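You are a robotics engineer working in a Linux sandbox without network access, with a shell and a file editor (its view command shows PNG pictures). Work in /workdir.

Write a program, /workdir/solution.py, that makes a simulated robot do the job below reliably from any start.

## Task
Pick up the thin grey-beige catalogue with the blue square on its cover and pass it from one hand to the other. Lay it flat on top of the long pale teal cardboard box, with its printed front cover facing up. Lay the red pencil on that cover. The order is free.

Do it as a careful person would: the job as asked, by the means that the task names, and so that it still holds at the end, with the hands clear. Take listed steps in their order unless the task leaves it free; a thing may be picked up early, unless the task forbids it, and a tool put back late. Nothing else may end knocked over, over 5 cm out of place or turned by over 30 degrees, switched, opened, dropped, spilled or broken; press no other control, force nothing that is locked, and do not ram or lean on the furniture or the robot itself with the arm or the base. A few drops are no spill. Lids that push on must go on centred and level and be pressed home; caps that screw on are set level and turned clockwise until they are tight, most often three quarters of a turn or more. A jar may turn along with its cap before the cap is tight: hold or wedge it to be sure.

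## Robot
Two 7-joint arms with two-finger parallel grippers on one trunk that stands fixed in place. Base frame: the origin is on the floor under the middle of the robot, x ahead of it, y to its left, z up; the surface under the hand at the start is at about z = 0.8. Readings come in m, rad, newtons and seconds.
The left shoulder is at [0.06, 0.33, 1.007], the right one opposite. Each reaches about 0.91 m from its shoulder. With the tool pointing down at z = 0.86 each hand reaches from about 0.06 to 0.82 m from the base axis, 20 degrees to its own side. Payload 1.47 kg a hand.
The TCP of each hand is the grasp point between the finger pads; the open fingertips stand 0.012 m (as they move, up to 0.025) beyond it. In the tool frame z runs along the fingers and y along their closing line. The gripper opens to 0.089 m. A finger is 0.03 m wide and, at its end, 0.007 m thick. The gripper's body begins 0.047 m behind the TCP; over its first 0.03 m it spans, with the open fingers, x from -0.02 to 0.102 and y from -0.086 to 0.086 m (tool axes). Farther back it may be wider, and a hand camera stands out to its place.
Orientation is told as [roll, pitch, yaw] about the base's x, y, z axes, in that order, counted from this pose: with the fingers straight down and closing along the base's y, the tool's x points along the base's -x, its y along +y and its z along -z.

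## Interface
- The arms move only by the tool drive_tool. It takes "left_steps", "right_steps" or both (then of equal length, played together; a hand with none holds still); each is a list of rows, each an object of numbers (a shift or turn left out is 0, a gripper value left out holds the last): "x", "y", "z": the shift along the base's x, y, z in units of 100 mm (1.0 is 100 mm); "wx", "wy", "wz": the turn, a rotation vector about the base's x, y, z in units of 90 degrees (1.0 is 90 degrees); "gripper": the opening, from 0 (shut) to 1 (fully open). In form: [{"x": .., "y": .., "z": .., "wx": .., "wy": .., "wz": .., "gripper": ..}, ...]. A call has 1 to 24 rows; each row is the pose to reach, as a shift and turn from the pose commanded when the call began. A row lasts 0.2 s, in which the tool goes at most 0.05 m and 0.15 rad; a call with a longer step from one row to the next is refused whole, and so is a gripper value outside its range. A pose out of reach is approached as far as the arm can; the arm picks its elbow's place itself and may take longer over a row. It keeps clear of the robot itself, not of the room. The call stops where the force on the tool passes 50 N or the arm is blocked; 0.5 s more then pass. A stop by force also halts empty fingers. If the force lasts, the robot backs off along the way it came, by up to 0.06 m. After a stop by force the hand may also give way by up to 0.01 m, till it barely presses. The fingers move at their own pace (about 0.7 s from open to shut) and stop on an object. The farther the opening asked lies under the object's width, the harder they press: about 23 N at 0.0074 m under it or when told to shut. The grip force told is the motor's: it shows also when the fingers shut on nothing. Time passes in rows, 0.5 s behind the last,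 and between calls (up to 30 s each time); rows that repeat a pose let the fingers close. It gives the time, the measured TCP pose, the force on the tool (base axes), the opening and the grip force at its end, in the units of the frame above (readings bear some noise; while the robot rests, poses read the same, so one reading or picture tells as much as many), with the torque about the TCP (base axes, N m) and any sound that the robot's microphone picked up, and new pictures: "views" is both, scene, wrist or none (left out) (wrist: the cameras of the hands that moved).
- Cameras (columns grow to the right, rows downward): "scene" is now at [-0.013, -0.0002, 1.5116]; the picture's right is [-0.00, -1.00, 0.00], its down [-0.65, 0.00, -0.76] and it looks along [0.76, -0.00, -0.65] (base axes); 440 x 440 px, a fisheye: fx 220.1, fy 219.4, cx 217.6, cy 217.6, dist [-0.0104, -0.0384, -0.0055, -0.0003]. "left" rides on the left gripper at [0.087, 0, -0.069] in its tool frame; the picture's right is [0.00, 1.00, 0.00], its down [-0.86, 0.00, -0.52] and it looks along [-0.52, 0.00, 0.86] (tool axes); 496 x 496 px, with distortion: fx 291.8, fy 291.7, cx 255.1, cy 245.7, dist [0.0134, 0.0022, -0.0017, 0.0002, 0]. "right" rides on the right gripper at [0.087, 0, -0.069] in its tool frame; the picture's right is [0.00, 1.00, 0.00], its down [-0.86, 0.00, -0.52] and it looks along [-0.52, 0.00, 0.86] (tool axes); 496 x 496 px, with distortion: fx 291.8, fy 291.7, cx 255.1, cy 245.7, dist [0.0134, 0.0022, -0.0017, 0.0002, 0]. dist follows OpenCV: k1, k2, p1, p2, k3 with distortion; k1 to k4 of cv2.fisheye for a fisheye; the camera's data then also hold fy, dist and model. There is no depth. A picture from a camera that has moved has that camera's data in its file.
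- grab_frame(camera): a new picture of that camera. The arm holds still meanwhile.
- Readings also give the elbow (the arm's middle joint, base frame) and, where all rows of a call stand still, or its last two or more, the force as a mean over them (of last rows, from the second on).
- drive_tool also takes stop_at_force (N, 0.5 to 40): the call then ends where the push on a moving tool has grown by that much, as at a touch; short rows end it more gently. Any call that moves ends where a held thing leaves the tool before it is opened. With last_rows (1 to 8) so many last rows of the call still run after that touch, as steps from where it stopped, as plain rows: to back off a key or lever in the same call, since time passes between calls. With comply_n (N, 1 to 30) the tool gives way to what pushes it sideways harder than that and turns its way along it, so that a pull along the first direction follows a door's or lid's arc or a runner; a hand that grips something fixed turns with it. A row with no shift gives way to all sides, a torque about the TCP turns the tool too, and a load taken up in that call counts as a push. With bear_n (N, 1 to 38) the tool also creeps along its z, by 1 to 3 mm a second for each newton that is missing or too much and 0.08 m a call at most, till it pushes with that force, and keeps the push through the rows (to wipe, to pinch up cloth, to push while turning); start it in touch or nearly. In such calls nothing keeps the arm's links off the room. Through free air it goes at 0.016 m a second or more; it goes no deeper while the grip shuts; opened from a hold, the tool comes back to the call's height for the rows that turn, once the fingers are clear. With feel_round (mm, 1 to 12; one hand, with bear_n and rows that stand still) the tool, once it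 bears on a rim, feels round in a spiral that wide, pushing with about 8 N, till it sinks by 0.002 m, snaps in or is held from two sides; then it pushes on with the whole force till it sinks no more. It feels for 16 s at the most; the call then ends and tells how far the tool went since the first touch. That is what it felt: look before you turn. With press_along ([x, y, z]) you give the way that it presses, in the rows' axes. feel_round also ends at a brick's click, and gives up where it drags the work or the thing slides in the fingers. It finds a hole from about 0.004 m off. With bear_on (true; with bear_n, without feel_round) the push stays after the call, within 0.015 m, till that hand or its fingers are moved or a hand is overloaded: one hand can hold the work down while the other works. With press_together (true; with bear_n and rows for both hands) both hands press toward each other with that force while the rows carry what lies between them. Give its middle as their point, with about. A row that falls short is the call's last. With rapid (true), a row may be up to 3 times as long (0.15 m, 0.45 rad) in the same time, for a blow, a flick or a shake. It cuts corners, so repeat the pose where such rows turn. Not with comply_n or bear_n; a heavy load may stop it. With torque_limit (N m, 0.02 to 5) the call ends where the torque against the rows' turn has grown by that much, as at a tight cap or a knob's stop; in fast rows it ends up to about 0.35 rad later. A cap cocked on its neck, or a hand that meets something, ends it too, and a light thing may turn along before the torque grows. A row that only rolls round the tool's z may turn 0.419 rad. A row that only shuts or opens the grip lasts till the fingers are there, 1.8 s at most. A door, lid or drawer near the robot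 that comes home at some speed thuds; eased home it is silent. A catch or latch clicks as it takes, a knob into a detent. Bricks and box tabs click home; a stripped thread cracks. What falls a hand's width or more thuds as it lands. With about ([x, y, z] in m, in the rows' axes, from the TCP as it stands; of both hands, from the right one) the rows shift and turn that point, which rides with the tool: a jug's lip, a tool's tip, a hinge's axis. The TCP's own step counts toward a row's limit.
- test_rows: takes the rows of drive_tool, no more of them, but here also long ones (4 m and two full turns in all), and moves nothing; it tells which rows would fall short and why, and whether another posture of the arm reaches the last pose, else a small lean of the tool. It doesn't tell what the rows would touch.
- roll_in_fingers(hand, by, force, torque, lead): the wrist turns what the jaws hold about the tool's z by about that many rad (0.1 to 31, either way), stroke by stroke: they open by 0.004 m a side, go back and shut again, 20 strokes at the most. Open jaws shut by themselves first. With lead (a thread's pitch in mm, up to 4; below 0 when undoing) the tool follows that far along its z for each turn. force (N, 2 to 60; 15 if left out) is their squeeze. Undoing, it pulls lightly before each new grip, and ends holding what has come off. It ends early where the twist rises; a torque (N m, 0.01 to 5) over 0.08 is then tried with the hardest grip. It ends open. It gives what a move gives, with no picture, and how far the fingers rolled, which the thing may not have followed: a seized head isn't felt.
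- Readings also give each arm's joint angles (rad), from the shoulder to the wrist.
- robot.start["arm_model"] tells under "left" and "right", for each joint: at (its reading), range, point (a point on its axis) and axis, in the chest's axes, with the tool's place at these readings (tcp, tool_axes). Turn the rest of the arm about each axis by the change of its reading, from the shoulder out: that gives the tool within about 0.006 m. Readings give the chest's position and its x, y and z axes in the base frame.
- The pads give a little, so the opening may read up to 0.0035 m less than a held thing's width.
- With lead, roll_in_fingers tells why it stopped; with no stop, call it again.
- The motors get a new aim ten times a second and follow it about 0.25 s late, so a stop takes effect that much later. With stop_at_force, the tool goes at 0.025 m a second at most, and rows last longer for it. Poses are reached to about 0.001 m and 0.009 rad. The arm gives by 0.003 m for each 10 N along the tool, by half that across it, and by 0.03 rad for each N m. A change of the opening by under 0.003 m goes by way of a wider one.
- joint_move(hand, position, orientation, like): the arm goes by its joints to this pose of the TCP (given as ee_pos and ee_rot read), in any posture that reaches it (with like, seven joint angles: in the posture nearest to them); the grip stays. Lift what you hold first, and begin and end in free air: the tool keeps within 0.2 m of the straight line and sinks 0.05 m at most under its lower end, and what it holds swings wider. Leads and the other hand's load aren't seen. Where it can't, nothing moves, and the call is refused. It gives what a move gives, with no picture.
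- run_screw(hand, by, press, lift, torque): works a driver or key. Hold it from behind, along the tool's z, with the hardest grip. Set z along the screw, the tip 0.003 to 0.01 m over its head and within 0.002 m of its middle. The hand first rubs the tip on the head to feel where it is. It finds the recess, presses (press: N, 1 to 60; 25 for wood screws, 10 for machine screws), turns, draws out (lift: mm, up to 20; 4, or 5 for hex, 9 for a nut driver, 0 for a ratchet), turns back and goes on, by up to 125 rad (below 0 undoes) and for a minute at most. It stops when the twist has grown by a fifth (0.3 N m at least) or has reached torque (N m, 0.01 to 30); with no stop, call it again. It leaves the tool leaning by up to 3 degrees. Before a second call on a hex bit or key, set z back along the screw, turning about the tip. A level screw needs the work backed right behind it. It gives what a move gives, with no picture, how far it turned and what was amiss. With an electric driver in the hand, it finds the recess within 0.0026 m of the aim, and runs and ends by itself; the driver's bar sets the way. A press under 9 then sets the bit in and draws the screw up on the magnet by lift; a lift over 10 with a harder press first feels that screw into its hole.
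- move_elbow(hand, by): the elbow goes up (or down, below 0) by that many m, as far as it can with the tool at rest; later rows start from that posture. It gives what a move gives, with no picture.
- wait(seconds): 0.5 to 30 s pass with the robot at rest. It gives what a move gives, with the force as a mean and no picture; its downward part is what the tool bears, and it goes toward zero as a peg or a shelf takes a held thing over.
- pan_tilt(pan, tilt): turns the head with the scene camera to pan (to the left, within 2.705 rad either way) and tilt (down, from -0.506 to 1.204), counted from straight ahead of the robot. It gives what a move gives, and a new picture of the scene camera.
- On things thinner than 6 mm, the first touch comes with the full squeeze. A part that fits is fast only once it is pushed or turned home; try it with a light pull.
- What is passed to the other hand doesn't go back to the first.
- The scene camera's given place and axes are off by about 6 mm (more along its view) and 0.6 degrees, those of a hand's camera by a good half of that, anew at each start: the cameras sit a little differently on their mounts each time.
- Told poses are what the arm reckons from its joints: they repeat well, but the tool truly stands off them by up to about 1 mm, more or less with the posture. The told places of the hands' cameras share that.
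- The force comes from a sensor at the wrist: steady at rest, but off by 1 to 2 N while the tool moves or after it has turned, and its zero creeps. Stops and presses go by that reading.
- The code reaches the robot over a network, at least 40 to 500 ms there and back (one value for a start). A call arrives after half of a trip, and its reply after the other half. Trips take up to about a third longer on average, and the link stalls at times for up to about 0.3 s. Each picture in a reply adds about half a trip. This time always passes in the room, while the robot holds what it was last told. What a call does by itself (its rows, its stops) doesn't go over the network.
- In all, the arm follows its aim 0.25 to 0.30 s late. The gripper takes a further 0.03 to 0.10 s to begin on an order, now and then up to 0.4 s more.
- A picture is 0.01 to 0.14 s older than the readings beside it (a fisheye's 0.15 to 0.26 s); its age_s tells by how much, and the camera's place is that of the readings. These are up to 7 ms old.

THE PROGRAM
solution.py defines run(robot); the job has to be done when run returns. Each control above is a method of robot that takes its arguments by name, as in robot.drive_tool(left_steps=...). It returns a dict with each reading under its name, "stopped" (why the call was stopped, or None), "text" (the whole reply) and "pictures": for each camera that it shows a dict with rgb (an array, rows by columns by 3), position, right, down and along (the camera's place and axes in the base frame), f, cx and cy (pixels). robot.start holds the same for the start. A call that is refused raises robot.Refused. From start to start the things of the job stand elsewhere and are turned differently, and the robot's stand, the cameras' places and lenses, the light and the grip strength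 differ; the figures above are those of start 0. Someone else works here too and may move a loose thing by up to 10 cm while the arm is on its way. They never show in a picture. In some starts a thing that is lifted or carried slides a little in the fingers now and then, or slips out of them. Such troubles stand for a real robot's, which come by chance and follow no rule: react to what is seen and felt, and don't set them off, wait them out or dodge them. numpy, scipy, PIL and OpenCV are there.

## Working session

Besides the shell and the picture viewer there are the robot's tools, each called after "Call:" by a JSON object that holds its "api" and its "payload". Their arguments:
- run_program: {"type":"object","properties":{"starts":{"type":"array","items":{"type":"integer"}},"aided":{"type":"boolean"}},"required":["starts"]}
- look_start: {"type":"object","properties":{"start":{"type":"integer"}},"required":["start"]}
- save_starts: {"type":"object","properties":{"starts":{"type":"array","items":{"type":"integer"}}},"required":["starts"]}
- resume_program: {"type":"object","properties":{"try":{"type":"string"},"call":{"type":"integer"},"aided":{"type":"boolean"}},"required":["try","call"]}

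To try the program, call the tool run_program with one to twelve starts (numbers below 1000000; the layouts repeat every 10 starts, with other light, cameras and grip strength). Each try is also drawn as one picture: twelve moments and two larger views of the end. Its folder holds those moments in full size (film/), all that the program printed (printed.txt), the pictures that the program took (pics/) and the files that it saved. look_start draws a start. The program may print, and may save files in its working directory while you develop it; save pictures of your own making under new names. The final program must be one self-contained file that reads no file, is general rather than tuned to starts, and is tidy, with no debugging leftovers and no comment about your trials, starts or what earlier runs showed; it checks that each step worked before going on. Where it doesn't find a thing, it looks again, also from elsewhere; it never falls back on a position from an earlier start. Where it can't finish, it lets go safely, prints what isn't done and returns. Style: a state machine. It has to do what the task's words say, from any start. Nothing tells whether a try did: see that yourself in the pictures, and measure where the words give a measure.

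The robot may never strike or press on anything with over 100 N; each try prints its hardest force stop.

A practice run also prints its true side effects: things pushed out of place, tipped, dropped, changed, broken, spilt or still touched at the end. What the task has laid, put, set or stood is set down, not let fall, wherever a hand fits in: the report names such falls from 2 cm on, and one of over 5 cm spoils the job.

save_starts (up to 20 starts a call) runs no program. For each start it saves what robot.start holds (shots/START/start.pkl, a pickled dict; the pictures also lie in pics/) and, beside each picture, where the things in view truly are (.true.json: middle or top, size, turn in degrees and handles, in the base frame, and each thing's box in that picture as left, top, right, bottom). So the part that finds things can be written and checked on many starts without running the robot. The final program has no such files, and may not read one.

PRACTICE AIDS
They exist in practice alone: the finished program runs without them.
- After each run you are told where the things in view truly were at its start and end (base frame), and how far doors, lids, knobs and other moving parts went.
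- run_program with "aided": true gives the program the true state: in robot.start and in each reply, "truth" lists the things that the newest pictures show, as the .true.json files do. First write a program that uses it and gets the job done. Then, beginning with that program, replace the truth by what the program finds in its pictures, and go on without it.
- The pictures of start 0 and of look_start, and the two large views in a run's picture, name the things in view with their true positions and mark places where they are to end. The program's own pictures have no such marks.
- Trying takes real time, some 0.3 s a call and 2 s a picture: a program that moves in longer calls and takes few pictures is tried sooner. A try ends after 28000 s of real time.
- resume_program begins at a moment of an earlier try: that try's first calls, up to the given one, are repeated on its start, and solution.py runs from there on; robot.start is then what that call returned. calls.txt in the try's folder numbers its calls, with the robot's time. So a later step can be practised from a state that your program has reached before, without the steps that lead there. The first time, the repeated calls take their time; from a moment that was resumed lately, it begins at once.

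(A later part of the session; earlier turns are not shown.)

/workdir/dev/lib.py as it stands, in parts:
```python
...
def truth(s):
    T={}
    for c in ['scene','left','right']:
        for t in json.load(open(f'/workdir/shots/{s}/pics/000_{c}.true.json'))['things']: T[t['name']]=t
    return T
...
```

```bash
mkdir -p /workdir/src; cd /workdir/src; cat > a_geometry.py <<'EOF'
"""Pass the catalogue from the right hand to the left, lay it on the box, lay the pencil on it.

The catalogue is too thin and too wide to be taken from above, so the right hand pinches it,
level, where it juts over the table's edge (and first slides it there if it does not).
Lengths are in metres and angles in radians, in the base frame.
"""
import cv2
import numpy as np
from numpy import pi, radians
from numpy.linalg import norm
from scipy import ndimage
from scipy.spatial.transform import Rotation

# The things
TABLE = 0.80
CATALOGUE = (0.24, 0.17)
THICKNESS = 0.011
BOX = (0.25, 0.135)
BOX_TOP = TABLE + 0.063
PENCIL = (0.172, 0.008)

# The robot
SHOULDER = {"left": np.array([0.06, 0.33, 1.007]), "right": np.array([0.06, -0.33, 1.007])}
HEAD_POLE = np.array([-0.1, 0.0])
TIP = 0.0245                              # the shut fingertips, beyond the TCP
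WRIST = 0.247                             # the wrist, behind the TCP
CAMERA = np.array([0.087, 0.0, -0.069])   # the hand's camera, in the tool frame
TOOL_DOWN = np.diag([-1.0, 1.0, -1.0])
UP = np.array([0.0, 0.0, 1.0])


# ------------------------------------------------------------------ geometry

def unit(angle):
    return np.array([np.cos(angle), np.sin(angle)])


def wrap(angle, period=2 * pi, around=0.0):
    """The equivalent angle that lies nearest to `around`."""
    return (angle - around + period / 2) % period - period / 2 + around


def at(points, height):
    """Points of the plane, lifted to a height."""
    points = np.asarray(points, float)[..., :2]
    return np.concatenate([points, np.full_like(points[..., :1], height)], -1)


def down(yaw):
    """Tool axes with the fingers straight down."""
    return Rotation.from_euler("z", yaw).as_matrix() @ TOOL_DOWN


def level(heading, hand, dip=0.0):
    """Tool axes with the fingers along `heading`, one above the other, and the camera outward."""
    z = np.r_[np.cos(dip) * unit(heading), -np.sin(dip)]
    x = np.r_[unit(heading + (pi / 2 if hand == "left" else -pi / 2)), 0.0]
    return np.column_stack([x, np.cross(z, x), z])


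class Rect:
    """A level rectangle: its middle, the direction of its length, its size and its height."""

    def __init__(self, middle, yaw, size, top=0.0):
        self.middle, self.yaw, self.size, self.top = np.array(middle[:2], float), yaw, size, top
        self.axes = np.array([unit(yaw), unit(yaw + pi / 2)])
        self.half = np.array(size) / 2

    def local(self, points):
        return (np.asarray(points)[..., :2] - self.middle) @ self.axes.T

    def world(self, points):
        return self.middle + np.asarray(points) @ self.axes

    def distance(self, points):
        """How far points lie outside (below 0: inside)."""
        return (abs(self.local(points)) - self.half).max(-1)

    def lattice(self, count=9):
        steps = np.linspace(-1, 1, count)
        return self.world([self.half * (a, b) for a in steps for b in steps])

    def placed(self, middle, yaw=None, top=None):
        return Rect(middle, self.yaw if yaw is None else yaw, self.size, self.top if top is None else top)

    def facing(self, direction):
        """The same rectangle, with its length counted toward `direction`."""
        return self.placed(self.middle, wrap(self.yaw, pi, direction))

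    def agrees(self, other, within):
        return norm(self.lattice(2) - other.facing(self.yaw).lattice(2), axis=1).max() < within


class Grip:
    """Where a level hand holds the catalogue: its TCP and heading in the catalogue's own axes."""

    def __init__(self, catalogue, tcp, heading):
        self.offset, self.turn = catalogue.local(tcp), wrap(heading - catalogue.yaw)

    def hand(self, catalogue):
        return catalogue.world(self.offset), catalogue.yaw + self.turn

    def catalogue(self, tcp, heading):
        turned = Rect((0, 0), heading - self.turn, CATALOGUE, tcp[2] + THICKNESS / 2)
        return turned.placed(tcp[:2] - turned.world(self.offset))


def bite(catalogue, tcp, heading):
    """How far the fingers of a level hand reach in over the catalogue's edge."""
    along = np.arange(-0.05, TIP, 0.001)[:, None]
    return 0.001 * np.sum(catalogue.distance(tcp[:2] + along * unit(heading)) < 0)


EOF
cat > c_plan.py <<'EOF'
# ------------------------------------------------------------------ planning

BACK_OFF = 0.06                  # a level hand starts and ends this far behind its hold
GOOD_BITE, LEAST_BITE = 0.028, 0.014
TAKING_SIDE = radians(35)        # the end that the left hand takes, seen from the right hand


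def right_arm_fits(tcp, heading):
    """Whether the level right arm clears the robot there and on its way in, with joints to spare."""
    shoulder = SHOULDER["right"][:2]
    for point in (tcp, tcp - BACK_OFF * unit(heading)):
        wrist = point - WRIST * unit(heading)
        camera = point + CAMERA[2] * unit(heading) + 0.1 * unit(heading - pi / 2)
        bearing = np.arctan2(*(wrist - shoulder)[::-1])
        if not (norm(wrist - shoulder) > 0.185 and bearing - heading > radians(16)
                and norm(wrist - HEAD_POLE) > 0.095 and norm(camera - shoulder) > 0.085
                and norm(wrist - SHOULDER["left"][:2]) > 0.26):
            return False
    return True


def side_grasps(catalogue, support):
    """Level holds for the right hand on what juts over the support: (worth, TCP, heading), best first."""
    grasps = []
    line = np.arange(-0.16, 0.0, 0.001)[:, None]
    fingertip = np.array([(TIP, 0.015), (TIP, 0.0), (TIP, -0.015)])
    body = np.array([(-0.047, side) for side in np.linspace(-0.102, 0.04, 12)])
    for heading in radians(np.arange(-30, 76, 5)):
        if abs(wrap(catalogue.yaw - heading - TAKING_SIDE, pi)) > radians(72):
            continue
        axes = np.array([unit(heading), unit(heading + pi / 2)])
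        for offset in np.arange(-0.04, 0.041, 0.01):
            way = catalogue.middle + offset * axes[1] + line * axes[0]
            entry = way[np.argmax(catalogue.distance(way) < 0)]
            for depth in np.arange(0.04, LEAST_BITE - 0.001, -0.002):
                tcp = entry + (depth - TIP) * axes[0]
                if (support.distance(tcp + fingertip @ axes).min() > 0.005
                        and support.distance(tcp + body @ axes).min() > 0.012
                        and catalogue.distance(tcp + body @ axes).min() > 0.01):
                    if right_arm_fits(tcp, heading):
                        lever = norm(entry + depth / 2 * axes[0] - catalogue.middle)
                        askew = abs(wrap(heading - catalogue.yaw, pi / 2))
                        worth = min(depth / lever, 0.36) - 0.8 * abs(offset) - 0.03 * abs(heading) - 0.05 * askew
                        grasps.append((worth, tcp, heading))
                    break
    return sorted(grasps, key=lambda grasp: -grasp[0])


def slide_goal(catalogue, table, box, pencil):
    """The place at the table's edge, still well supported, from which the catalogue is best taken."""
    edge = table.middle[0] - table.half[0]
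    best, best_worth = None, -np.inf
    for y in np.arange(-0.2, 0.001, 0.02):
        for inset in (0.04, 0.055, 0.07):
            goal = catalogue.placed((edge + inset, y))
            shift = goal.middle - catalogue.middle
            swept = np.concatenate([catalogue.lattice(13) + part * shift for part in np.linspace(0.1, 1, 10)])
            room = min(0.02, box.distance(catalogue.lattice(13)).min())
            grasps = side_grasps(goal, table) if box.distance(swept).min() > room - 0.003 else []
            if grasps:
                worth = grasps[0][0] - 0.5 * norm(shift) + 0.5 * inset
                if pencil is not None and pencil.distance(swept).min() < 0.015:
                    worth -= 0.1
                if worth > best_worth:
                    best, best_worth = goal, worth
    return best


def left_grasps(catalogue):
    """Level holds for the left hand on the end that the catalogue's length points to: (slant, TCP, heading)."""
    for slant in radians([0, 10, 20, 30]):
        outward = catalogue.yaw + slant
        tcp = catalogue.world((catalogue.half[0], 0)) - 0.014 * unit(outward)
        spans = [norm(tcp + back * unit(outward) - SHOULDER["left"][:2]) for back in (WRIST, WRIST + BACK_OFF)]
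        if outward < radians(122) and 0.24 < min(spans) and max(spans) < 0.61:
            yield slant, tcp, outward - pi


def meeting_places(grip, box, height):
    """Poses of the catalogue, near the box, at which both hands can hold it; best first."""
    places = []
    for dx in np.arange(-0.06, 0.121, 0.02):
        for dy in np.arange(-0.2, 0.081, 0.02):
            for heading in radians(np.arange(0, 76, 3)):
                place = Rect(box.middle + (dx, dy), heading - grip.turn, CATALOGUE, height + THICKNESS / 2)
                if right_arm_fits(*grip.hand(place)) and norm(place.middle - SHOULDER["left"][:2]) > 0.24:
                    for slant, _, _ in left_grasps(place):
                        cost = np.hypot(1.5 * dx, dy) + 0.1 * slant + 0.04 * abs(place.yaw - pi / 2)
                        places.append((cost, place))
                        break
    return [place for _, place in sorted(places, key=lambda entry: entry[0])]


def laying_pose(grip, box):
    """The catalogue along the box, jutting out just enough to leave the lower finger room."""
    centred = Rect(box.middle, box.yaw, CATALOGUE, BOX_TOP + THICKNESS)
    tcp, heading = grip.hand(centred)
    fingertip = [tcp + TIP * unit(heading) + side * unit(heading + pi / 2) for side in (-0.015, 0.015)]
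    return centred.placed(box.world((box.half[0] + 0.012 - box.local(fingertip)[:, 0].min(), 0)))


def viewpoint(hand, target, offset, yaw):
    """The tool's pose that shows `target` clear of the fingers, from about target + offset."""
    clear = np.array([-np.sin(radians(21)), 0.0, np.cos(radians(21))])
    camera = target + offset
    for _ in range(60):
        sight = (target - camera) / norm(target - camera)
        axis = np.cross(down(yaw) @ clear, sight)
        axes = Rotation.from_rotvec(axis / np.sinc(np.arcsin(norm(axis)) / pi)).as_matrix() @ down(yaw)
        tcp = camera - axes @ CAMERA
        arm = tcp - WRIST * axes[:, 2] - SHOULDER[hand]
        if norm(arm) < 0.62:
            break
        camera = camera - 0.005 * at(arm, 0) / norm(arm[:2])
    return tcp, axes


EOF
cat > d_hand.py <<'EOF'
# ------------------------------------------------------------------ motion

class Setback(Exception):
    """A step did not work as planned."""


# Where each hand waits, out of the head's view of the things: TCP, yaw and joint angles.
PARK = {"left": ((0.38, 0.42, 1.10), radians(60), (0.6, -0.65, -0.6, 2.1, -0.35, 1.6, -2.0)),
        "right": ((0.33, -0.42, 1.08), 0.0, (0.95, -1.05, -0.68, 2.25, -0.6, 1.8, -2.7))}
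# The right hand turns between pointing down and level on the line between these two.
RIGHT_UPRIGHT = (np.array([0.40, -0.15, 1.05]), down(0))
RIGHT_LEVEL = (np.array([0.20, -0.10, 0.95]), level(radians(5), "right"))


class Hand:
    """One arm and its gripper; keeps track of the commanded pose, which rows are counted from."""

    def __init__(self, robot, name):
        self.robot, self.name, self.reply = robot, name, robot.start
        self.adopt_measured_pose()

    def read(self, key):
        return self.reply[f"{self.name}_{key}"]

    def adopt_measured_pose(self):
        self.tcp = np.array(self.read("ee_pos"))
        self.axes = Rotation.from_euler("xyz", self.read("ee_rot")).as_matrix() @ TOOL_DOWN

    @property
    def heading(self):
        return np.arctan2(self.axes[1, 2], self.axes[0, 2])

    @property
    def is_level(self):
        return self.axes[2, 2] > -0.5

    def row(self, tcp, axes, part=1.0):
        turn = Rotation.from_matrix(axes @ self.axes.T).as_rotvec()
        values = part * np.r_[(np.asarray(tcp) - self.tcp) * 10, turn / (pi / 2)]
        return dict(zip(("x", "y", "z", "wx", "wy", "wz"), map(float, values)))

    def drive(self, rows, **options):
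        """Play rows; tells whether they ran to their end."""
        self.reply = self.robot.drive_tool(**{f"{self.name}_steps": rows}, **options)
        whole = not self.reply["stopped"] and "out of reach" not in self.reply["text"]
        if not whole:
            self.adopt_measured_pose()
        return whole

    def attempt(self, tcp, axes=None, opening=None, step=0.04, turn=0.12, **options):
        """Go straight toward a pose; tells whether the hand got there."""
        tcp, axes = np.array(tcp, float), self.axes if axes is None else axes
        grip = {} if opening is None else {"gripper": opening}
        angle = Rotation.from_matrix(axes @ self.axes.T).magnitude()
        count = max(1, int(np.ceil(max(norm(tcp - self.tcp) / step, angle / turn))))
        while count:
            batch = min(count, 24)
            if not self.drive([{**self.row(tcp, axes, (i + 1) / count), **grip} for i in range(batch)], **options):
                return False
            rotation = Rotation.from_matrix(axes @ self.axes.T).as_rotvec() * batch / count
            self.tcp = self.tcp + (tcp - self.tcp) * batch / count
            self.axes = Rotation.from_rotvec(rotation).as_matrix() @ self.axes
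            count -= batch
        return True

    def move(self, tcp, axes=None, **options):
        if not self.attempt(tcp, axes, **options):
            raise Setback(f"the {self.name} hand was stopped: {self.reply['stopped'] or 'out of reach'}")

    def feel(self, tcp, force, step=0.005):
        """Creep toward a point until something is touched; tells how much of the way is left."""
        self.attempt(tcp, step=step, stop_at_force=force)
        return norm(self.tcp - tcp)

    def reaches(self, *poses):
        rows = [self.row(*pose) for pose in poses]
        return "fall short" not in self.robot.test_rows(**{f"{self.name}_steps": rows})["text"]

    def grip(self, opening):
        self.drive([{"gripper": opening}])

    def holds(self, thickness):
        """Whether the fingers, as they are now, press on something that thick."""
        self.drive([{}])
        return abs(self.read("gripper_width") - thickness) < 0.0045 and self.read("grasp_force") > 3

    def picture(self):
        return self.robot.grab_frame(camera=self.name)["pictures"][self.name]

    def rise(self, height):
        """Go up; a stop as the fingers come off something does not end the move."""
        for _ in range(3):
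            if self.tcp[2] > height - 0.003 or self.attempt(at(self.tcp, height)):
                break

    def back_off(self):
        self.attempt(self.tcp - BACK_OFF * self.axes[:, 2], step=0.015)

    def park(self):
        """Bring the empty hand up and aside, into the posture from which all its moves are planned."""
        tcp, yaw, joints = PARK[self.name]
        self.rise(min(self.tcp[2] + 0.1, 1.05) if self.is_level else 1.0)
        if self.name == "right" and self.is_level:
            self.attempt(at(RIGHT_LEVEL[0], max(self.tcp[2], RIGHT_LEVEL[0][2])), RIGHT_LEVEL[1])
            self.attempt(*RIGHT_UPRIGHT)
        there = self.attempt(tcp, down(yaw), opening=1.0)
        if not there or abs(np.subtract(self.read("joint angles"), joints)).max() > 0.5:
            self.reply = self.robot.joint_move(hand=self.name, position=list(tcp),
                                               orientation=[0.0, 0.0, float(yaw)], like=list(joints))
            self.adopt_measured_pose()


EOF
cat > e_job.py <<'EOF'
# ------------------------------------------------------------------ the job

CARRY = 0.955        # at this height the knuckles of a level hand clear the box
MAX_SETBACKS = 8
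HEAD_VIEWS = [(0.0, 1.1), (-0.4, 1.0), (0.4, 1.0), (0.0, 0.8)]
VIEW_SHIFTS = np.array([(0, 0, 0), (0.05, 0.05, 0), (-0.04, 0.06, 0.01), (0.04, -0.05, 0.01)])


class Job:
    """A state machine: each state is a method that returns the next one, or raises Setback."""

    def __init__(self, robot):
        self.robot = robot
        self.left, self.right = Hand(robot, "left"), Hand(robot, "right")
        self.table = self.box = self.catalogue = self.pencil = self.grip = None
        self.passed = False
        self.slides = self.pushes = 0

    def run(self):
        state, setbacks = self.survey, 0
        while state is not None:
            try:
                state = state()
            except (Setback, self.robot.Refused) as why:
                print(f"{state.__name__}: {why}")
                return

    # ---- looking

    def head_picture(self, pan=0.0, tilt=1.1):
        return self.robot.pan_tilt(pan=pan, tilt=tilt)["pictures"]["scene"]

    def glance(self, find, name):
        """Find a thing roughly, with the head."""
        for view in HEAD_VIEWS:
            thing = find(self.head_picture(*view))
            if thing is not None:
                return thing
        raise Setback(f"the {name} is not to be seen")

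    def examine(self, hand, thing, offset, yaw, find, name):
        """Look at a thing closely with a hand's camera, from one place after another."""
        for shift in VIEW_SHIFTS:
            hand.attempt(*viewpoint(hand.name, at(thing.middle, thing.top), offset + shift, yaw), opening=1.0)
            picture = hand.picture()
            found = find(picture)
            if found is not None:
                return found, picture
        raise Setback(f"the {name} is not where it was")

    # ---- states

    def survey(self):
        self.right.park()
        self.left.park()
        box = self.glance(find_box, "box")
        box, picture = self.examine(self.left, box, (0.0, 0.0, 0.34), 0.0, find_box, "box")
        self.box = box.facing(pi / 2)
        self.table = find_table(picture, [self.box])
        self.left.park()
        return self.locate

    def locate(self):
        self.catalogue = self.glance(lambda picture: find_catalogue(picture, TABLE + THICKNESS), "catalogue")
        self.pencil = find_pencil(self.head_picture(), TABLE)
        self.right.move(*RIGHT_UPRIGHT)
        self.right.move(*RIGHT_LEVEL, opening=0.4)
        return self.pick

    def pick(self):
        right, top = self.right, self.catalogue.top

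        def find(picture):
            return find_catalogue(picture, top)

        catalogue, picture = self.examine(self.left, self.catalogue, (0.0, 0.1, 0.34), 0.0, find, "catalogue")
        self.catalogue = catalogue
        self.table = find_table(picture, [self.box, catalogue]) or self.table
        wanted = GOOD_BITE if self.slides < 2 else LEAST_BITE
        height = top - 0.002
        grasps = [grasp for grasp in side_grasps(catalogue, self.table) if bite(catalogue, *grasp[1:]) > wanted - 0.002]
        for _, tcp, heading in grasps[:25]:
            axes = level(heading, "right", dip=radians(4))
            before = tcp - (bite(catalogue, tcp, heading) + 0.02) * unit(heading)
            way = [at(before, height + 0.09), at(before, height), at(tcp, height), at(tcp, CARRY)]
            if right.reaches(*[(point, axes) for point in way]):
                break
        else:
            return self.slide
        right.move(way[0], axes)
        right.move(way[1] + 0.04 * UP)
        for point in way[1:3]:
            short = right.feel(point, force=4, step=0.01)
            seen = find(self.left.picture())
            if short > 0.008 or seen is None or not seen.agrees(catalogue, 0.008):
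                right.move(at(before, right.tcp[2]), step=0.015)
                right.move(way[0])
                self.catalogue = seen or catalogue
                return self.pick
        if short > 0:
            right.move(right.tcp - 0.003 * axes[:, 2])
        right.grip(0.0)
        if not right.holds(THICKNESS):
            raise Setback("the right hand did not get hold of the catalogue")
        self.grip = Grip(seen.facing(heading + TAKING_SIDE), right.tcp, heading)
        self.left.park()
        right.move(right.tcp + 0.04 * UP, level(heading, "right"), step=0.012)
        return self.carry

    def slide(self):
        right = self.right
        self.slides += 1
        self.left.park()
        right.move(*RIGHT_LEVEL)
        right.move(*RIGHT_UPRIGHT)
        top = self.catalogue.top
        catalogue, _ = self.examine(right, self.catalogue, (0.0, 0.0, 0.32), 0.0,
                                    lambda picture: find_catalogue(picture, top), "catalogue")
        goal = slide_goal(catalogue, self.table, self.box, self.pencil)
        if goal is None:
            raise Setback("there is no way to slide the catalogue to the edge")
        touch = at(catalogue.middle, top + TIP)
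        right.move(touch + 0.03 * UP, down(0), opening=0.0)
        right.feel(touch - 0.005 * UP, force=3)
        if abs(right.tcp[2] - touch[2]) > 0.004:
            raise Setback("the fingers did not come down on the catalogue")
        shift = at(goal.middle - catalogue.middle, 0)
        count = int(np.clip(norm(shift) / 0.005, 4, 20))
        right.drive([right.row(right.tcp + shift, right.axes, max(0, i - 2) / count) for i in range(count + 3)], bear_n=9)
        right.adopt_measured_pose()
        right.rise(0.95)
        right.move(*RIGHT_UPRIGHT, opening=0.4)
        right.move(*RIGHT_LEVEL)
        self.catalogue = goal
        return self.pick

    def carry(self):
        right = self.right
        right.move(at(right.tcp, CARRY), step=0.025)
        for place in meeting_places(self.grip, self.box, CARRY)[:25]:
            tcp, heading = self.grip.hand(place)
            axes = level(heading, "right")
            if right.reaches((at(tcp, CARRY), axes), (at(tcp - BACK_OFF * unit(heading), CARRY), axes)):
                break
        else:
            raise Setback("the hands cannot meet")
        right.move(at(tcp, CARRY), axes, step=0.025, turn=0.08)
        if not right.holds(THICKNESS):
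            raise Setback("the catalogue slipped out of the right hand")
        return self.hand_over

    def hand_over(self):
        left, right = self.left, self.right
        expected = self.grip.catalogue(right.tcp, right.heading)
        catalogue, _ = self.examine(left, expected, (0.0, 0.04, 0.3), 0.0,
                                    lambda picture: find_catalogue(picture, expected.top), "catalogue")
        catalogue = catalogue.facing(expected.yaw)
        self.grip = Grip(catalogue, right.tcp, right.heading)
        self.head_picture()
        left.park()
        for _, tcp, heading in left_grasps(catalogue):
            axes, tcp = level(heading, "left"), at(tcp, right.tcp[2] - 0.002)
            way = [tcp - 0.08 * axes[:, 2] + 0.05 * UP, tcp - BACK_OFF * axes[:, 2], tcp]
            if left.reaches(*[(point, axes) for point in way]):
                break
        else:
            return self.carry
        left.move(way[0], axes)
        left.move(way[1], opening=0.55)
        self.head_picture()
        left.picture()
        if left.feel(tcp, force=4, step=0.01) > 0.008:
            raise Setback("the left hand met the catalogue's edge")
        left.grip(0.0)
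        if not left.holds(THICKNESS):
            raise Setback("the left hand did not get hold of the catalogue")
        right.grip(0.5)
        self.passed = True
        self.grip = Grip(catalogue, left.tcp, heading)
        right.back_off()
        right.park()
        return self.lay

    def lay(self):
        left, right = self.left, self.right
        rest = BOX_TOP + THICKNESS / 2

        def hover(height):
            tcp, heading = self.grip.hand(laying_pose(self.grip, self.box))
            left.move(at(tcp, left.tcp[2]), level(heading, "left"), step=0.025, turn=0.08)
            left.move(at(tcp, height), step=0.02)

        hover(rest + 0.03)
        expected = self.grip.catalogue(left.tcp, left.heading)
        catalogue, picture = self.examine(right, expected, (-0.04, -0.14, 0.3), radians(45),
                                          lambda picture: find_catalogue(picture, expected.top), "catalogue")
        self.grip = Grip(catalogue.facing(expected.yaw), left.tcp, left.heading)
        box = find_box(picture, catalogue, self.box)
        self.box = box.facing(pi / 2)
        hover(rest + 0.015)
        left.feel(at(left.tcp, rest - 0.006), force=2, step=0.002)
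        if abs(left.tcp[2] - rest) > 0.005:
            raise Setback("the catalogue did not come to rest on the box")
        right.picture()
        left.grip(0.23)
        left.back_off()
        right.park()
        left.park()
        return self.centre

    def centre(self):
        left = self.left
        catalogue, picture = self.examine(left, self.box, (0.0, 0.0, 0.34), 0.0,
                                          lambda picture: find_catalogue(picture, BOX_TOP + THICKNESS), "catalogue")
        self.catalogue = catalogue
        self.box = (find_box(picture, catalogue, self.box) or self.box).facing(pi / 2)
        error = catalogue.local(self.box.middle)
        side = np.argmax(abs(error))
        if abs(error[side]) < 0.012 or self.pushes >= 4:
            left.park()
            return self.pick_pencil
        self.pushes += 1
        way = np.sign(error[side]) * catalogue.axes[side]
        contact = catalogue.middle - (catalogue.half[side] + 0.007) * way
        height = BOX_TOP + 0.003 + TIP
        axes = down(wrap(np.arctan2(way[1], way[0]) + pi / 2, pi, radians(80)))
        left.move(at(contact - 0.015 * way, 0.96), axes, opening=0.0)
        left.move(at(left.tcp, height + 0.02))
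        if left.feel(at(left.tcp, height), force=3) < 0.003:
            left.feel(at(contact + abs(error[side]) * way, height), force=8)
            left.move(left.tcp - at(0.01 * way, 0))
        left.rise(1.0)
        return self.centre

    def pick_pencil(self):
        right = self.right

        def find(picture):
            return find_pencil(picture, TABLE)

        pencil, _ = self.examine(right, self.glance(find, "pencil"), (-0.03, 0.0, 0.28), 0.0, find, "pencil")
        for _ in range(4):
            height = pencil.top - PENCIL[1] + TIP + 0.0015
            right.move(at(pencil.middle, height + 0.08), down(wrap(pencil.yaw, pi, radians(-60))), opening=0.45)
            seen = find(right.picture())
            if seen is None:
                return self.pick_pencil
            still, pencil = seen.agrees(pencil, 0.008), seen
            if still:
                break
        right.move(at(pencil.middle, height + 0.03))
        right.feel(at(pencil.middle, height), force=4)
        find(right.picture())
        right.grip(0.0)
        if not right.holds(PENCIL[1]):
            right.grip(0.45)
            right.park()
            return self.pick_pencil
        return self.lay_pencil

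    def lay_pencil(self):
        right, cover = self.right, self.catalogue
        rest = cover.top + TIP + 0.001
        right.move(at(right.tcp, rest + 0.04), step=0.03)
        right.picture()
        right.move(at(cover.middle, rest + 0.04), down(wrap(cover.yaw, pi, -pi / 2)), step=0.03)
        right.picture()
        if not right.holds(PENCIL[1]):
            raise Setback("the pencil slipped out of the fingers")
        right.move(at(right.tcp, rest + 0.012))
        right.feel(at(right.tcp, rest - 0.004), force=1.5, step=0.002)
        right.grip(0.3)
        right.park()
        return self.inspect

    def inspect(self):
        catalogue, picture = self.examine(self.left, self.box, (0.0, 0.0, 0.34), 0.0,
                                          lambda picture: find_catalogue(picture, BOX_TOP + THICKNESS), "catalogue")
        find_box(picture, catalogue, self.box)
        find_pencil(picture, catalogue.top)
        self.left.park()
        self.head_picture()
        print("done")


def run(robot):
    Job(robot).run()
EOF
cat > ../dev/truthsight.py <<'EOF'
# ---- practice-only: sight from the truth ----
TRUTH = {}
CALLS = []
def _true(key, size, top, picture, name, args):
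    CALLS.append((name, picture.get('uid'), args))
    t = TRUTH[key]
    z = t['foot_top_z'][1]
    if abs(z - top) > 0.02 or t['tilt'] > 8: return None
    return Rect(t['centre'], radians(t['yaw']), size, top)
def find_catalogue(picture, top): return _true('catalogue', CATALOGUE, top, picture, 'catalogue', top)
def find_box(picture, hidden=None, near=None): return _true('box lid', BOX, BOX_TOP, picture, 'box', None)
def find_pencil(picture, z): return _true('pencil', PENCIL, z + 0.008, picture, 'pencil', z)
def find_table(picture, things):
    CALLS.append(('table', picture.get('uid'), None))
    return Rect((TRUTH['box0'] - 0.09 + 0.5, 0), 0.0, (1.0, 2.0), TABLE)

EOF
cat > ../dev/rec.py <<'EOF'


# ---- practice-only recorder ----
import sys as _sys, pickle as _pickle, traceback as _tb, time as _time
_inner_run = run
TRUTH = globals().get('TRUTH', {}); CALLS = globals().get('CALLS', [])
class _Rec:
    def __init__(s, robot):
        s.r = robot; s.start = robot.start; s.Refused = robot.Refused; s.pics = []; s.prev = {}; s.n = 0; s.events = []
        s.note('start', {}, robot.start, '')
    def note(s, name, kw, r, where):
        if name == 'test_rows':
            if 'fall short' in r['text']: print('   #%d %s TEST %s' % (s.n, where, r['text'][:150]))
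            return
        line = ''
        for t in r.get('truth') or []:
            for k in ('catalogue', 'box lid', 'pencil'):
                if t['name'].endswith(k):
                    TRUTH[k] = t
                    if k == 'box lid': TRUTH.setdefault('box0', t['centre'][0])
                    v = (*t['centre'], t['yaw'], t['tilt']); o = s.prev.get(k)
                    if o is None or max(abs(a - b) for a, b in zip(v[:3], o[:3])) > 0.0015 or abs(v[3] - o[3]) > 1 or abs(v[4] - o[4]) > 1:
                        line += ' %s %s %.0f t%d' % (k, t['centre'], t['yaw'], t['tilt']); s.prev[k] = v
        if 'clock' in r:
            for h in ('left', 'right'):
                if h + '_steps' in kw or kw.get('hand') == h:
                    print('   #%d t%.0f %s %s p%s r%s q%s F%s T%s w%.4f g%.0f %s' % (s.n, r['clock'], where, h[0].upper(), [round(v, 3) for v in r[h + '_ee_pos']], [round(v, 2) for v in r[h + '_ee_rot']], [round(v, 1) for v in r[h + '_joint angles']], r[h + '_contact_force'], r[h + '_ft_torque'], r[h + '_gripper_width'], r[h + '_grasp_force'], 'STOP ' + r['stopped'][8:80] if r['stopped'] else ''))
            for l in r['text'].split('\n'):
                if not l.startswith(('left_', 'right_', 'clock', 'chest', 'head', 'left joints', 'right joints', 'stopped')): print('   #%d TEXT %s' % (s.n, l[:200]))
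        if line: print('   #%d TRUE%s' % (s.n, line))
        for c, p in (r.get('pictures') or {}).items():
            p['uid'] = len(s.pics)
            q = {k: v for k, v in p.items() if k != 'rgb'}
            q.update(png=cv2.imencode('.png', np.ascontiguousarray(p['rgb']))[1].tobytes(), cam=c, n=s.n, where=where, truth=dict(TRUTH),
                     read={k: v for k, v in r.items() if k not in ('pictures', 'truth', 'text', 'arm_model')})
            s.pics.append(q)
            if where: print('   #%d %s PIC %s uid %d' % (s.n, where, c, p['uid']))
    def __getattr__(s, name):
        f = getattr(s.r, name)
        def g(**kw):
            fr = _sys._getframe(); where = '?'
            while fr:
                if fr.f_back and fr.f_back.f_code.co_name == 'run' and 'state' in fr.f_back.f_locals: where = fr.f_code.co_name; break
                fr = fr.f_back
            s.n += 1; r = f(**kw); s.note(name, kw, r, where); return r
        return g
def run(robot):
    out = _sys.stdout; f = open('log.txt', 'w'); _sys.stdout = f; rec = _Rec(robot); t0 = _time.process_time()
    try: _inner_run(rec)
    except BaseException: _tb.print_exc(file=f)
    _sys.stdout = out; f.close()
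    _pickle.dump({'pics': rec.pics, 'calls': CALLS}, open('recs.pkl', 'wb'))
    L = [l.rstrip() for l in open('log.txt') if not l.startswith('   #')]
    print(' | '.join(L[-4:])[-300:], 'cpu %.0f' % (_time.process_time() - t0))
EOF
cd /workdir; cat src/a_geometry.py dev/truthsight.py src/c_plan.py src/d_hand.py src/e_job.py dev/rec.py > solution.py
cat > dev/t3.py <<'EOF'
import sys,time; sys.path.insert(0,'/workdir')
from solution import *
from lib import truth
np.set_printoptions(precision=3,suppress=True)
for s in range(10):
    T=truth(s); c=T['spares catalogue']; b=T['buttonhole kit box lid']; p=T.get('pencil')
    cat=Rect(c['centre'],radians(c['yaw']),CATALOGUE,0.811); box=Rect(b['centre'],pi/2,BOX,BOX_TOP); table=Rect((b['centre'][0]+0.41,0),0,(1,2),0.8)
    pen=Rect(p['centre'],radians(p['yaw']),PENCIL)
    t=time.time(); g=[x for x in side_grasps(cat,table) if bite(cat,*x[1:])>GOOD_BITE-0.002]
    if not g:
        cat=slide_goal(cat,table,box,pen); print('  slide to',cat.middle,'from',c['centre']); g=side_grasps(cat,table)
    w,tcp,h=g[0]; grip=Grip(cat.facing(h+TAKING_SIDE),tcp,h); m=meeting_places(grip,box,CARRY)
    pl=m[0]; sl,lt,lh=next(left_grasps(pl)); lp=laying_pose(Grip(pl,lt,lh),box)
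    print(s,len(g),'w %.2f'%w,tcp,'h %.0f bite %.3f'%(np.degrees(h),bite(cat,tcp,h)),grip.offset,'H-box',pl.middle-box.middle,'psi %.0f phr %.0f slant %.0f'%tuple(np.degrees([pl.yaw,grip.hand(pl)[1],sl])),'lay',lp.middle-box.middle,'%.1fs'%(time.time()-t))
print(viewpoint('right',np.array([0.37,0.275,0.9]),np.array((-0.04,-0.14,0.3)),radians(45)))
print(viewpoint('left',np.array([0.45,-0.25,0.81]),np.array((0,0.1,0.34)),0))
EOF
cd dev; python t3.py
```

```text
0 14 w 0.31 [ 0.251 -0.134] h 0 bite 0.040 [-0.105 -0.059] H-box [ 0. -0.] psi 36 phr 51 slant 20 lay [0.    0.058] 0.3s
  slide to [ 0.32 -0.18] from [0.346, -0.174, 0.805]
1 16 w 0.36 [ 0.249 -0.174] h -5 bite 0.038 [0.001 0.071] H-box [ 0. -0.] psi 112 phr 21 slant 0 lay [0.    0.056] 1.1s
  slide to [ 0.3  -0.06] from [0.322, -0.074, 0.805]
2 29 w 0.35 [ 0.196 -0.069] h 5 bite 0.041 [-0.104 -0.011] H-box [ 0. -0.] psi 51 phr 57 slant 0 lay [0.    0.056] 0.9s
3 3 w 0.30 [ 0.196 -0.099] h 0 bite 0.040 [-0.107 -0.063] H-box [ 0. -0.] psi 13 phr 48 slant 30 lay [0.    0.058] 0.3s
4 16 w 0.32 [ 0.201 -0.095] h 0 bite 0.038 [-0.107  0.046] H-box [ 0. -0.] psi 80 phr 57 slant 0 lay [0.    0.056] 0.2s
5 22 w 0.30 [ 0.198 -0.054] h 10 bite 0.038 [-0.107 -0.052] H-box [ 0. -0.] psi 36 phr 57 slant 0 lay [0.    0.056] 0.3s
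6 27 w 0.35 [ 0.198 -0.074] h 10 bite 0.039 [-0.106 -0.019] H-box [ 0. -0.] psi 47 phr 57 slant 0 lay [0.    0.056] 0.3s
7 11 w 0.30 [ 0.15  -0.132] h 0 bite 0.037 [-0.108  0.043] H-box [ 0.   -0.02] psi 64 phr 57 slant 0 lay [0.    0.056] 0.3s
  slide to [ 0.285 -0.1  ] from [0.305, -0.092, 0.805]
8 15 w 0.34 [ 0.198 -0.098] h 5 bite 0.028 [0.031 0.082] H-box [ 0.06 -0.16] psi 104 phr 0 slant 0 lay [0.    0.056] 1.1s
9 22 w 0.33 [ 0.249 -0.074] h 5 bite 0.038 [-0.107 -0.037] H-box [ 0. -0.] psi 37 phr 51 slant 20 lay [0.    0.058] 0.3s
(array([0.335, 0.146, 1.157]), array([[-0.644, -0.765,  0.01 ],
       [-0.721,  0.611,  0.327],
       [-0.257,  0.203, -0.945]]))
(array([ 0.438, -0.12 ,  1.082]), array([[-0.981,  0.137, -0.136],
       [ 0.181,  0.896, -0.406],
       [ 0.067, -0.423, -0.904]]))
```

Call:
{"api": "run_program", "payload": {"starts": [11,2,13], "aided": true}}

```text
start 11: the program ran to its end; ended at 12362 s after 11634 calls; force stops 0; side effects: none; picture: runs/015_start11/film.png
truly, at the start (base frame, m): spares catalogue middle [0.346, -0.175, 0.805], turned 86.0 degrees; buttonhole kit box lid middle [0.37, 0.17, 0.834], turned -90.0 degrees; pencil middle [0.465, -0.448, 0.804], turned -92.0 degrees; leather wax tin middle [0.61, -0.45, 0.811], turned -90.0 degrees; leather tab middle [0.61, 0.165, 0.801], turned -83.0 degrees; leather panel middle [0.62, -0.3, 0.801], turned -87.0 degrees; sponge middle [0.62, -0.58, 0.816]; heavy thread spool middle [0.72, 0.125, 0.822], turned -90.0 degrees; leather strap middle [0.625, 0.225, 0.801], turned -95.0 degrees; leather strap middle [0.63, 0.285, 0.801], turned -86.0 degrees; dip dish middle [0.77, -0.42, 0.815], turned -90.0 degrees; nail brush middle [0.77,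 -0.28, 0.817], turned -85.0 degrees; bobbin tray middle [0.76, 0.24, 0.806], turned -94.0 degrees
truly, at the end (base frame, m): spares catalogue middle [0.371, 0.171, 0.868], turned 90.0 degrees; buttonhole kit box lid middle [0.37, 0.17, 0.834], turned -90.0 degrees; pencil middle [0.37, 0.174, 0.878], turned -90.0 degrees; leather wax tin middle [0.61, -0.45, 0.811], turned -90.0 degrees; leather strap middle [0.63, 0.285, 0.801], turned -86.0 degrees; leather panel middle [0.62, -0.3, 0.801], turned -87.0 degrees; sponge middle [0.62, -0.58, 0.816]; leather strap middle [0.625, 0.225, 0.801], turned -95.0 degrees
truly, parts that move: knee lever turns from 0 (shut) to 12 (open) degrees: -0 at the start, -0 to -0 on the way, -0 at the end
done cpu 382

start 2: the program did not end by itself; ended at 28873 s after 34031 calls; force stops 0; side effects: catalogue was dragged, not carried; picture: runs/015_start2/film.png
truly, at the start (base frame, m): spares catalogue middle [0.322, -0.074, 0.805], turned 179.0 degrees; buttonhole kit box lid middle [0.32, 0.22, 0.834], turned -90.0 degrees; pencil middle [0.401, -0.226, 0.804], turned -26.0 degrees; leather tab middle [0.56, 0.215, 0.801], turned -83.0 degrees; leather strap middle [0.575, 0.275, 0.801], turned -95.0 degrees; heavy thread spool middle [0.67, 0.175, 0.822], turned -90.0 degrees; leather panel middle [0.57, -0.25, 0.801], turned -87.0 degrees; leather strap middle [0.58, 0.335, 0.801], turned -86.0 degrees; empty bobbin middle [0.71, 0.258, 0.809], turned -90.0 degrees; leather wax tin middle [0.56, -0.4, 0.811], turned -90.0 degrees; empty bobbin middle [0.71, 0.29, 0.809], turned -90.0 degrees; bobbin tray middle [0.71, 0.29, 0.806], turned -94.0 degrees; nail brush middle [0.72,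 -0.23, 0.817], turned -85.0 degrees; dip dish middle [0.72, -0.37, 0.815], turned -90.0 degrees
truly, at the end (base frame, m): spares catalogue middle [0.304, -0.056, 0.805], turned -180.0 degrees; buttonhole kit box lid middle [0.32, 0.22, 0.834], turned -90.0 degrees; pencil middle [0.401, -0.226, 0.804], turned -26.0 degrees; buttonhole kit box middle [0.32, 0.22, 0.829], turned -90.0 degrees; leather tab middle [0.56, 0.215, 0.801], turned -83.0 degrees; leather panel middle [0.57, -0.25, 0.801], turned -87.0 degrees; leather strap middle [0.575, 0.275, 0.801], turned -95.0 degrees; heavy thread spool middle [0.67, 0.175, 0.822], turned -90.0 degrees

start 13: the program ran to its end; ended at 190 s after 90 calls; force stops 0; side effects: none; picture: runs/015_start13/film.png
truly, at the start (base frame, m): spares catalogue middle [0.319, -0.109, 0.805], turned -35.0 degrees; buttonhole kit box lid middle [0.32, 0.17, 0.834], turned -90.0 degrees; pencil middle [0.385, -0.441, 0.804], turned 28.0 degrees; leather wax tin middle [0.56, -0.45, 0.811], turned -90.0 degrees; sponge middle [0.57, -0.58, 0.816]; leather tab middle [0.56, 0.165, 0.801], turned -83.0 degrees; heavy thread spool middle [0.67, 0.125, 0.822], turned -90.0 degrees; leather panel middle [0.57, -0.3, 0.801], turned -87.0 degrees; leather strap middle [0.575, 0.225, 0.801], turned -95.0 degrees; dip dish middle [0.72, -0.42, 0.815], turned -90.0 degrees; leather strap middle [0.58, 0.285, 0.801], turned -86.0 degrees; empty bobbin middle [0.71, 0.24, 0.809], turned -90.0 degrees; bobbin tray middle [0.71, 0.24, 0.806], turned -94.0 degrees; nail brush middle [0.72, -0.28, 0.817], turned -85.0 degrees; full bobbin middle [0.71, 0.272, 0.809], turned -90.0 degrees; sewing machine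 plug middle [0.885, 0.04, 0.845], turned -90.0 degrees
truly, at the end (base frame, m): spares catalogue middle [0.322, 0.17, 0.868], turned 90.0 degrees; buttonhole kit box lid middle [0.32, 0.17, 0.834], turned -90.0 degrees; pencil middle [0.403, -0.385, 0.804], turned 30.0 degrees; leather wax tin middle [0.56, -0.45, 0.811], turned -90.0 degrees; leather strap middle [0.58, 0.285, 0.801], turned -86.0 degrees; leather panel middle [0.57, -0.3, 0.801], turned -87.0 degrees; sponge middle [0.57, -0.58, 0.816]; leather strap middle [0.575, 0.225, 0.801], turned -95.0 degrees; leather tab middle [0.56, 0.165, 0.801], turned -83.0 degrees
truly, parts that move: knee lever turns from 0 (shut) to 12 (open) degrees: -0 at the start, -0 to -0 on the way, -0 at the end
pick_pencil: the pencil is not to be seen cpu 1
```

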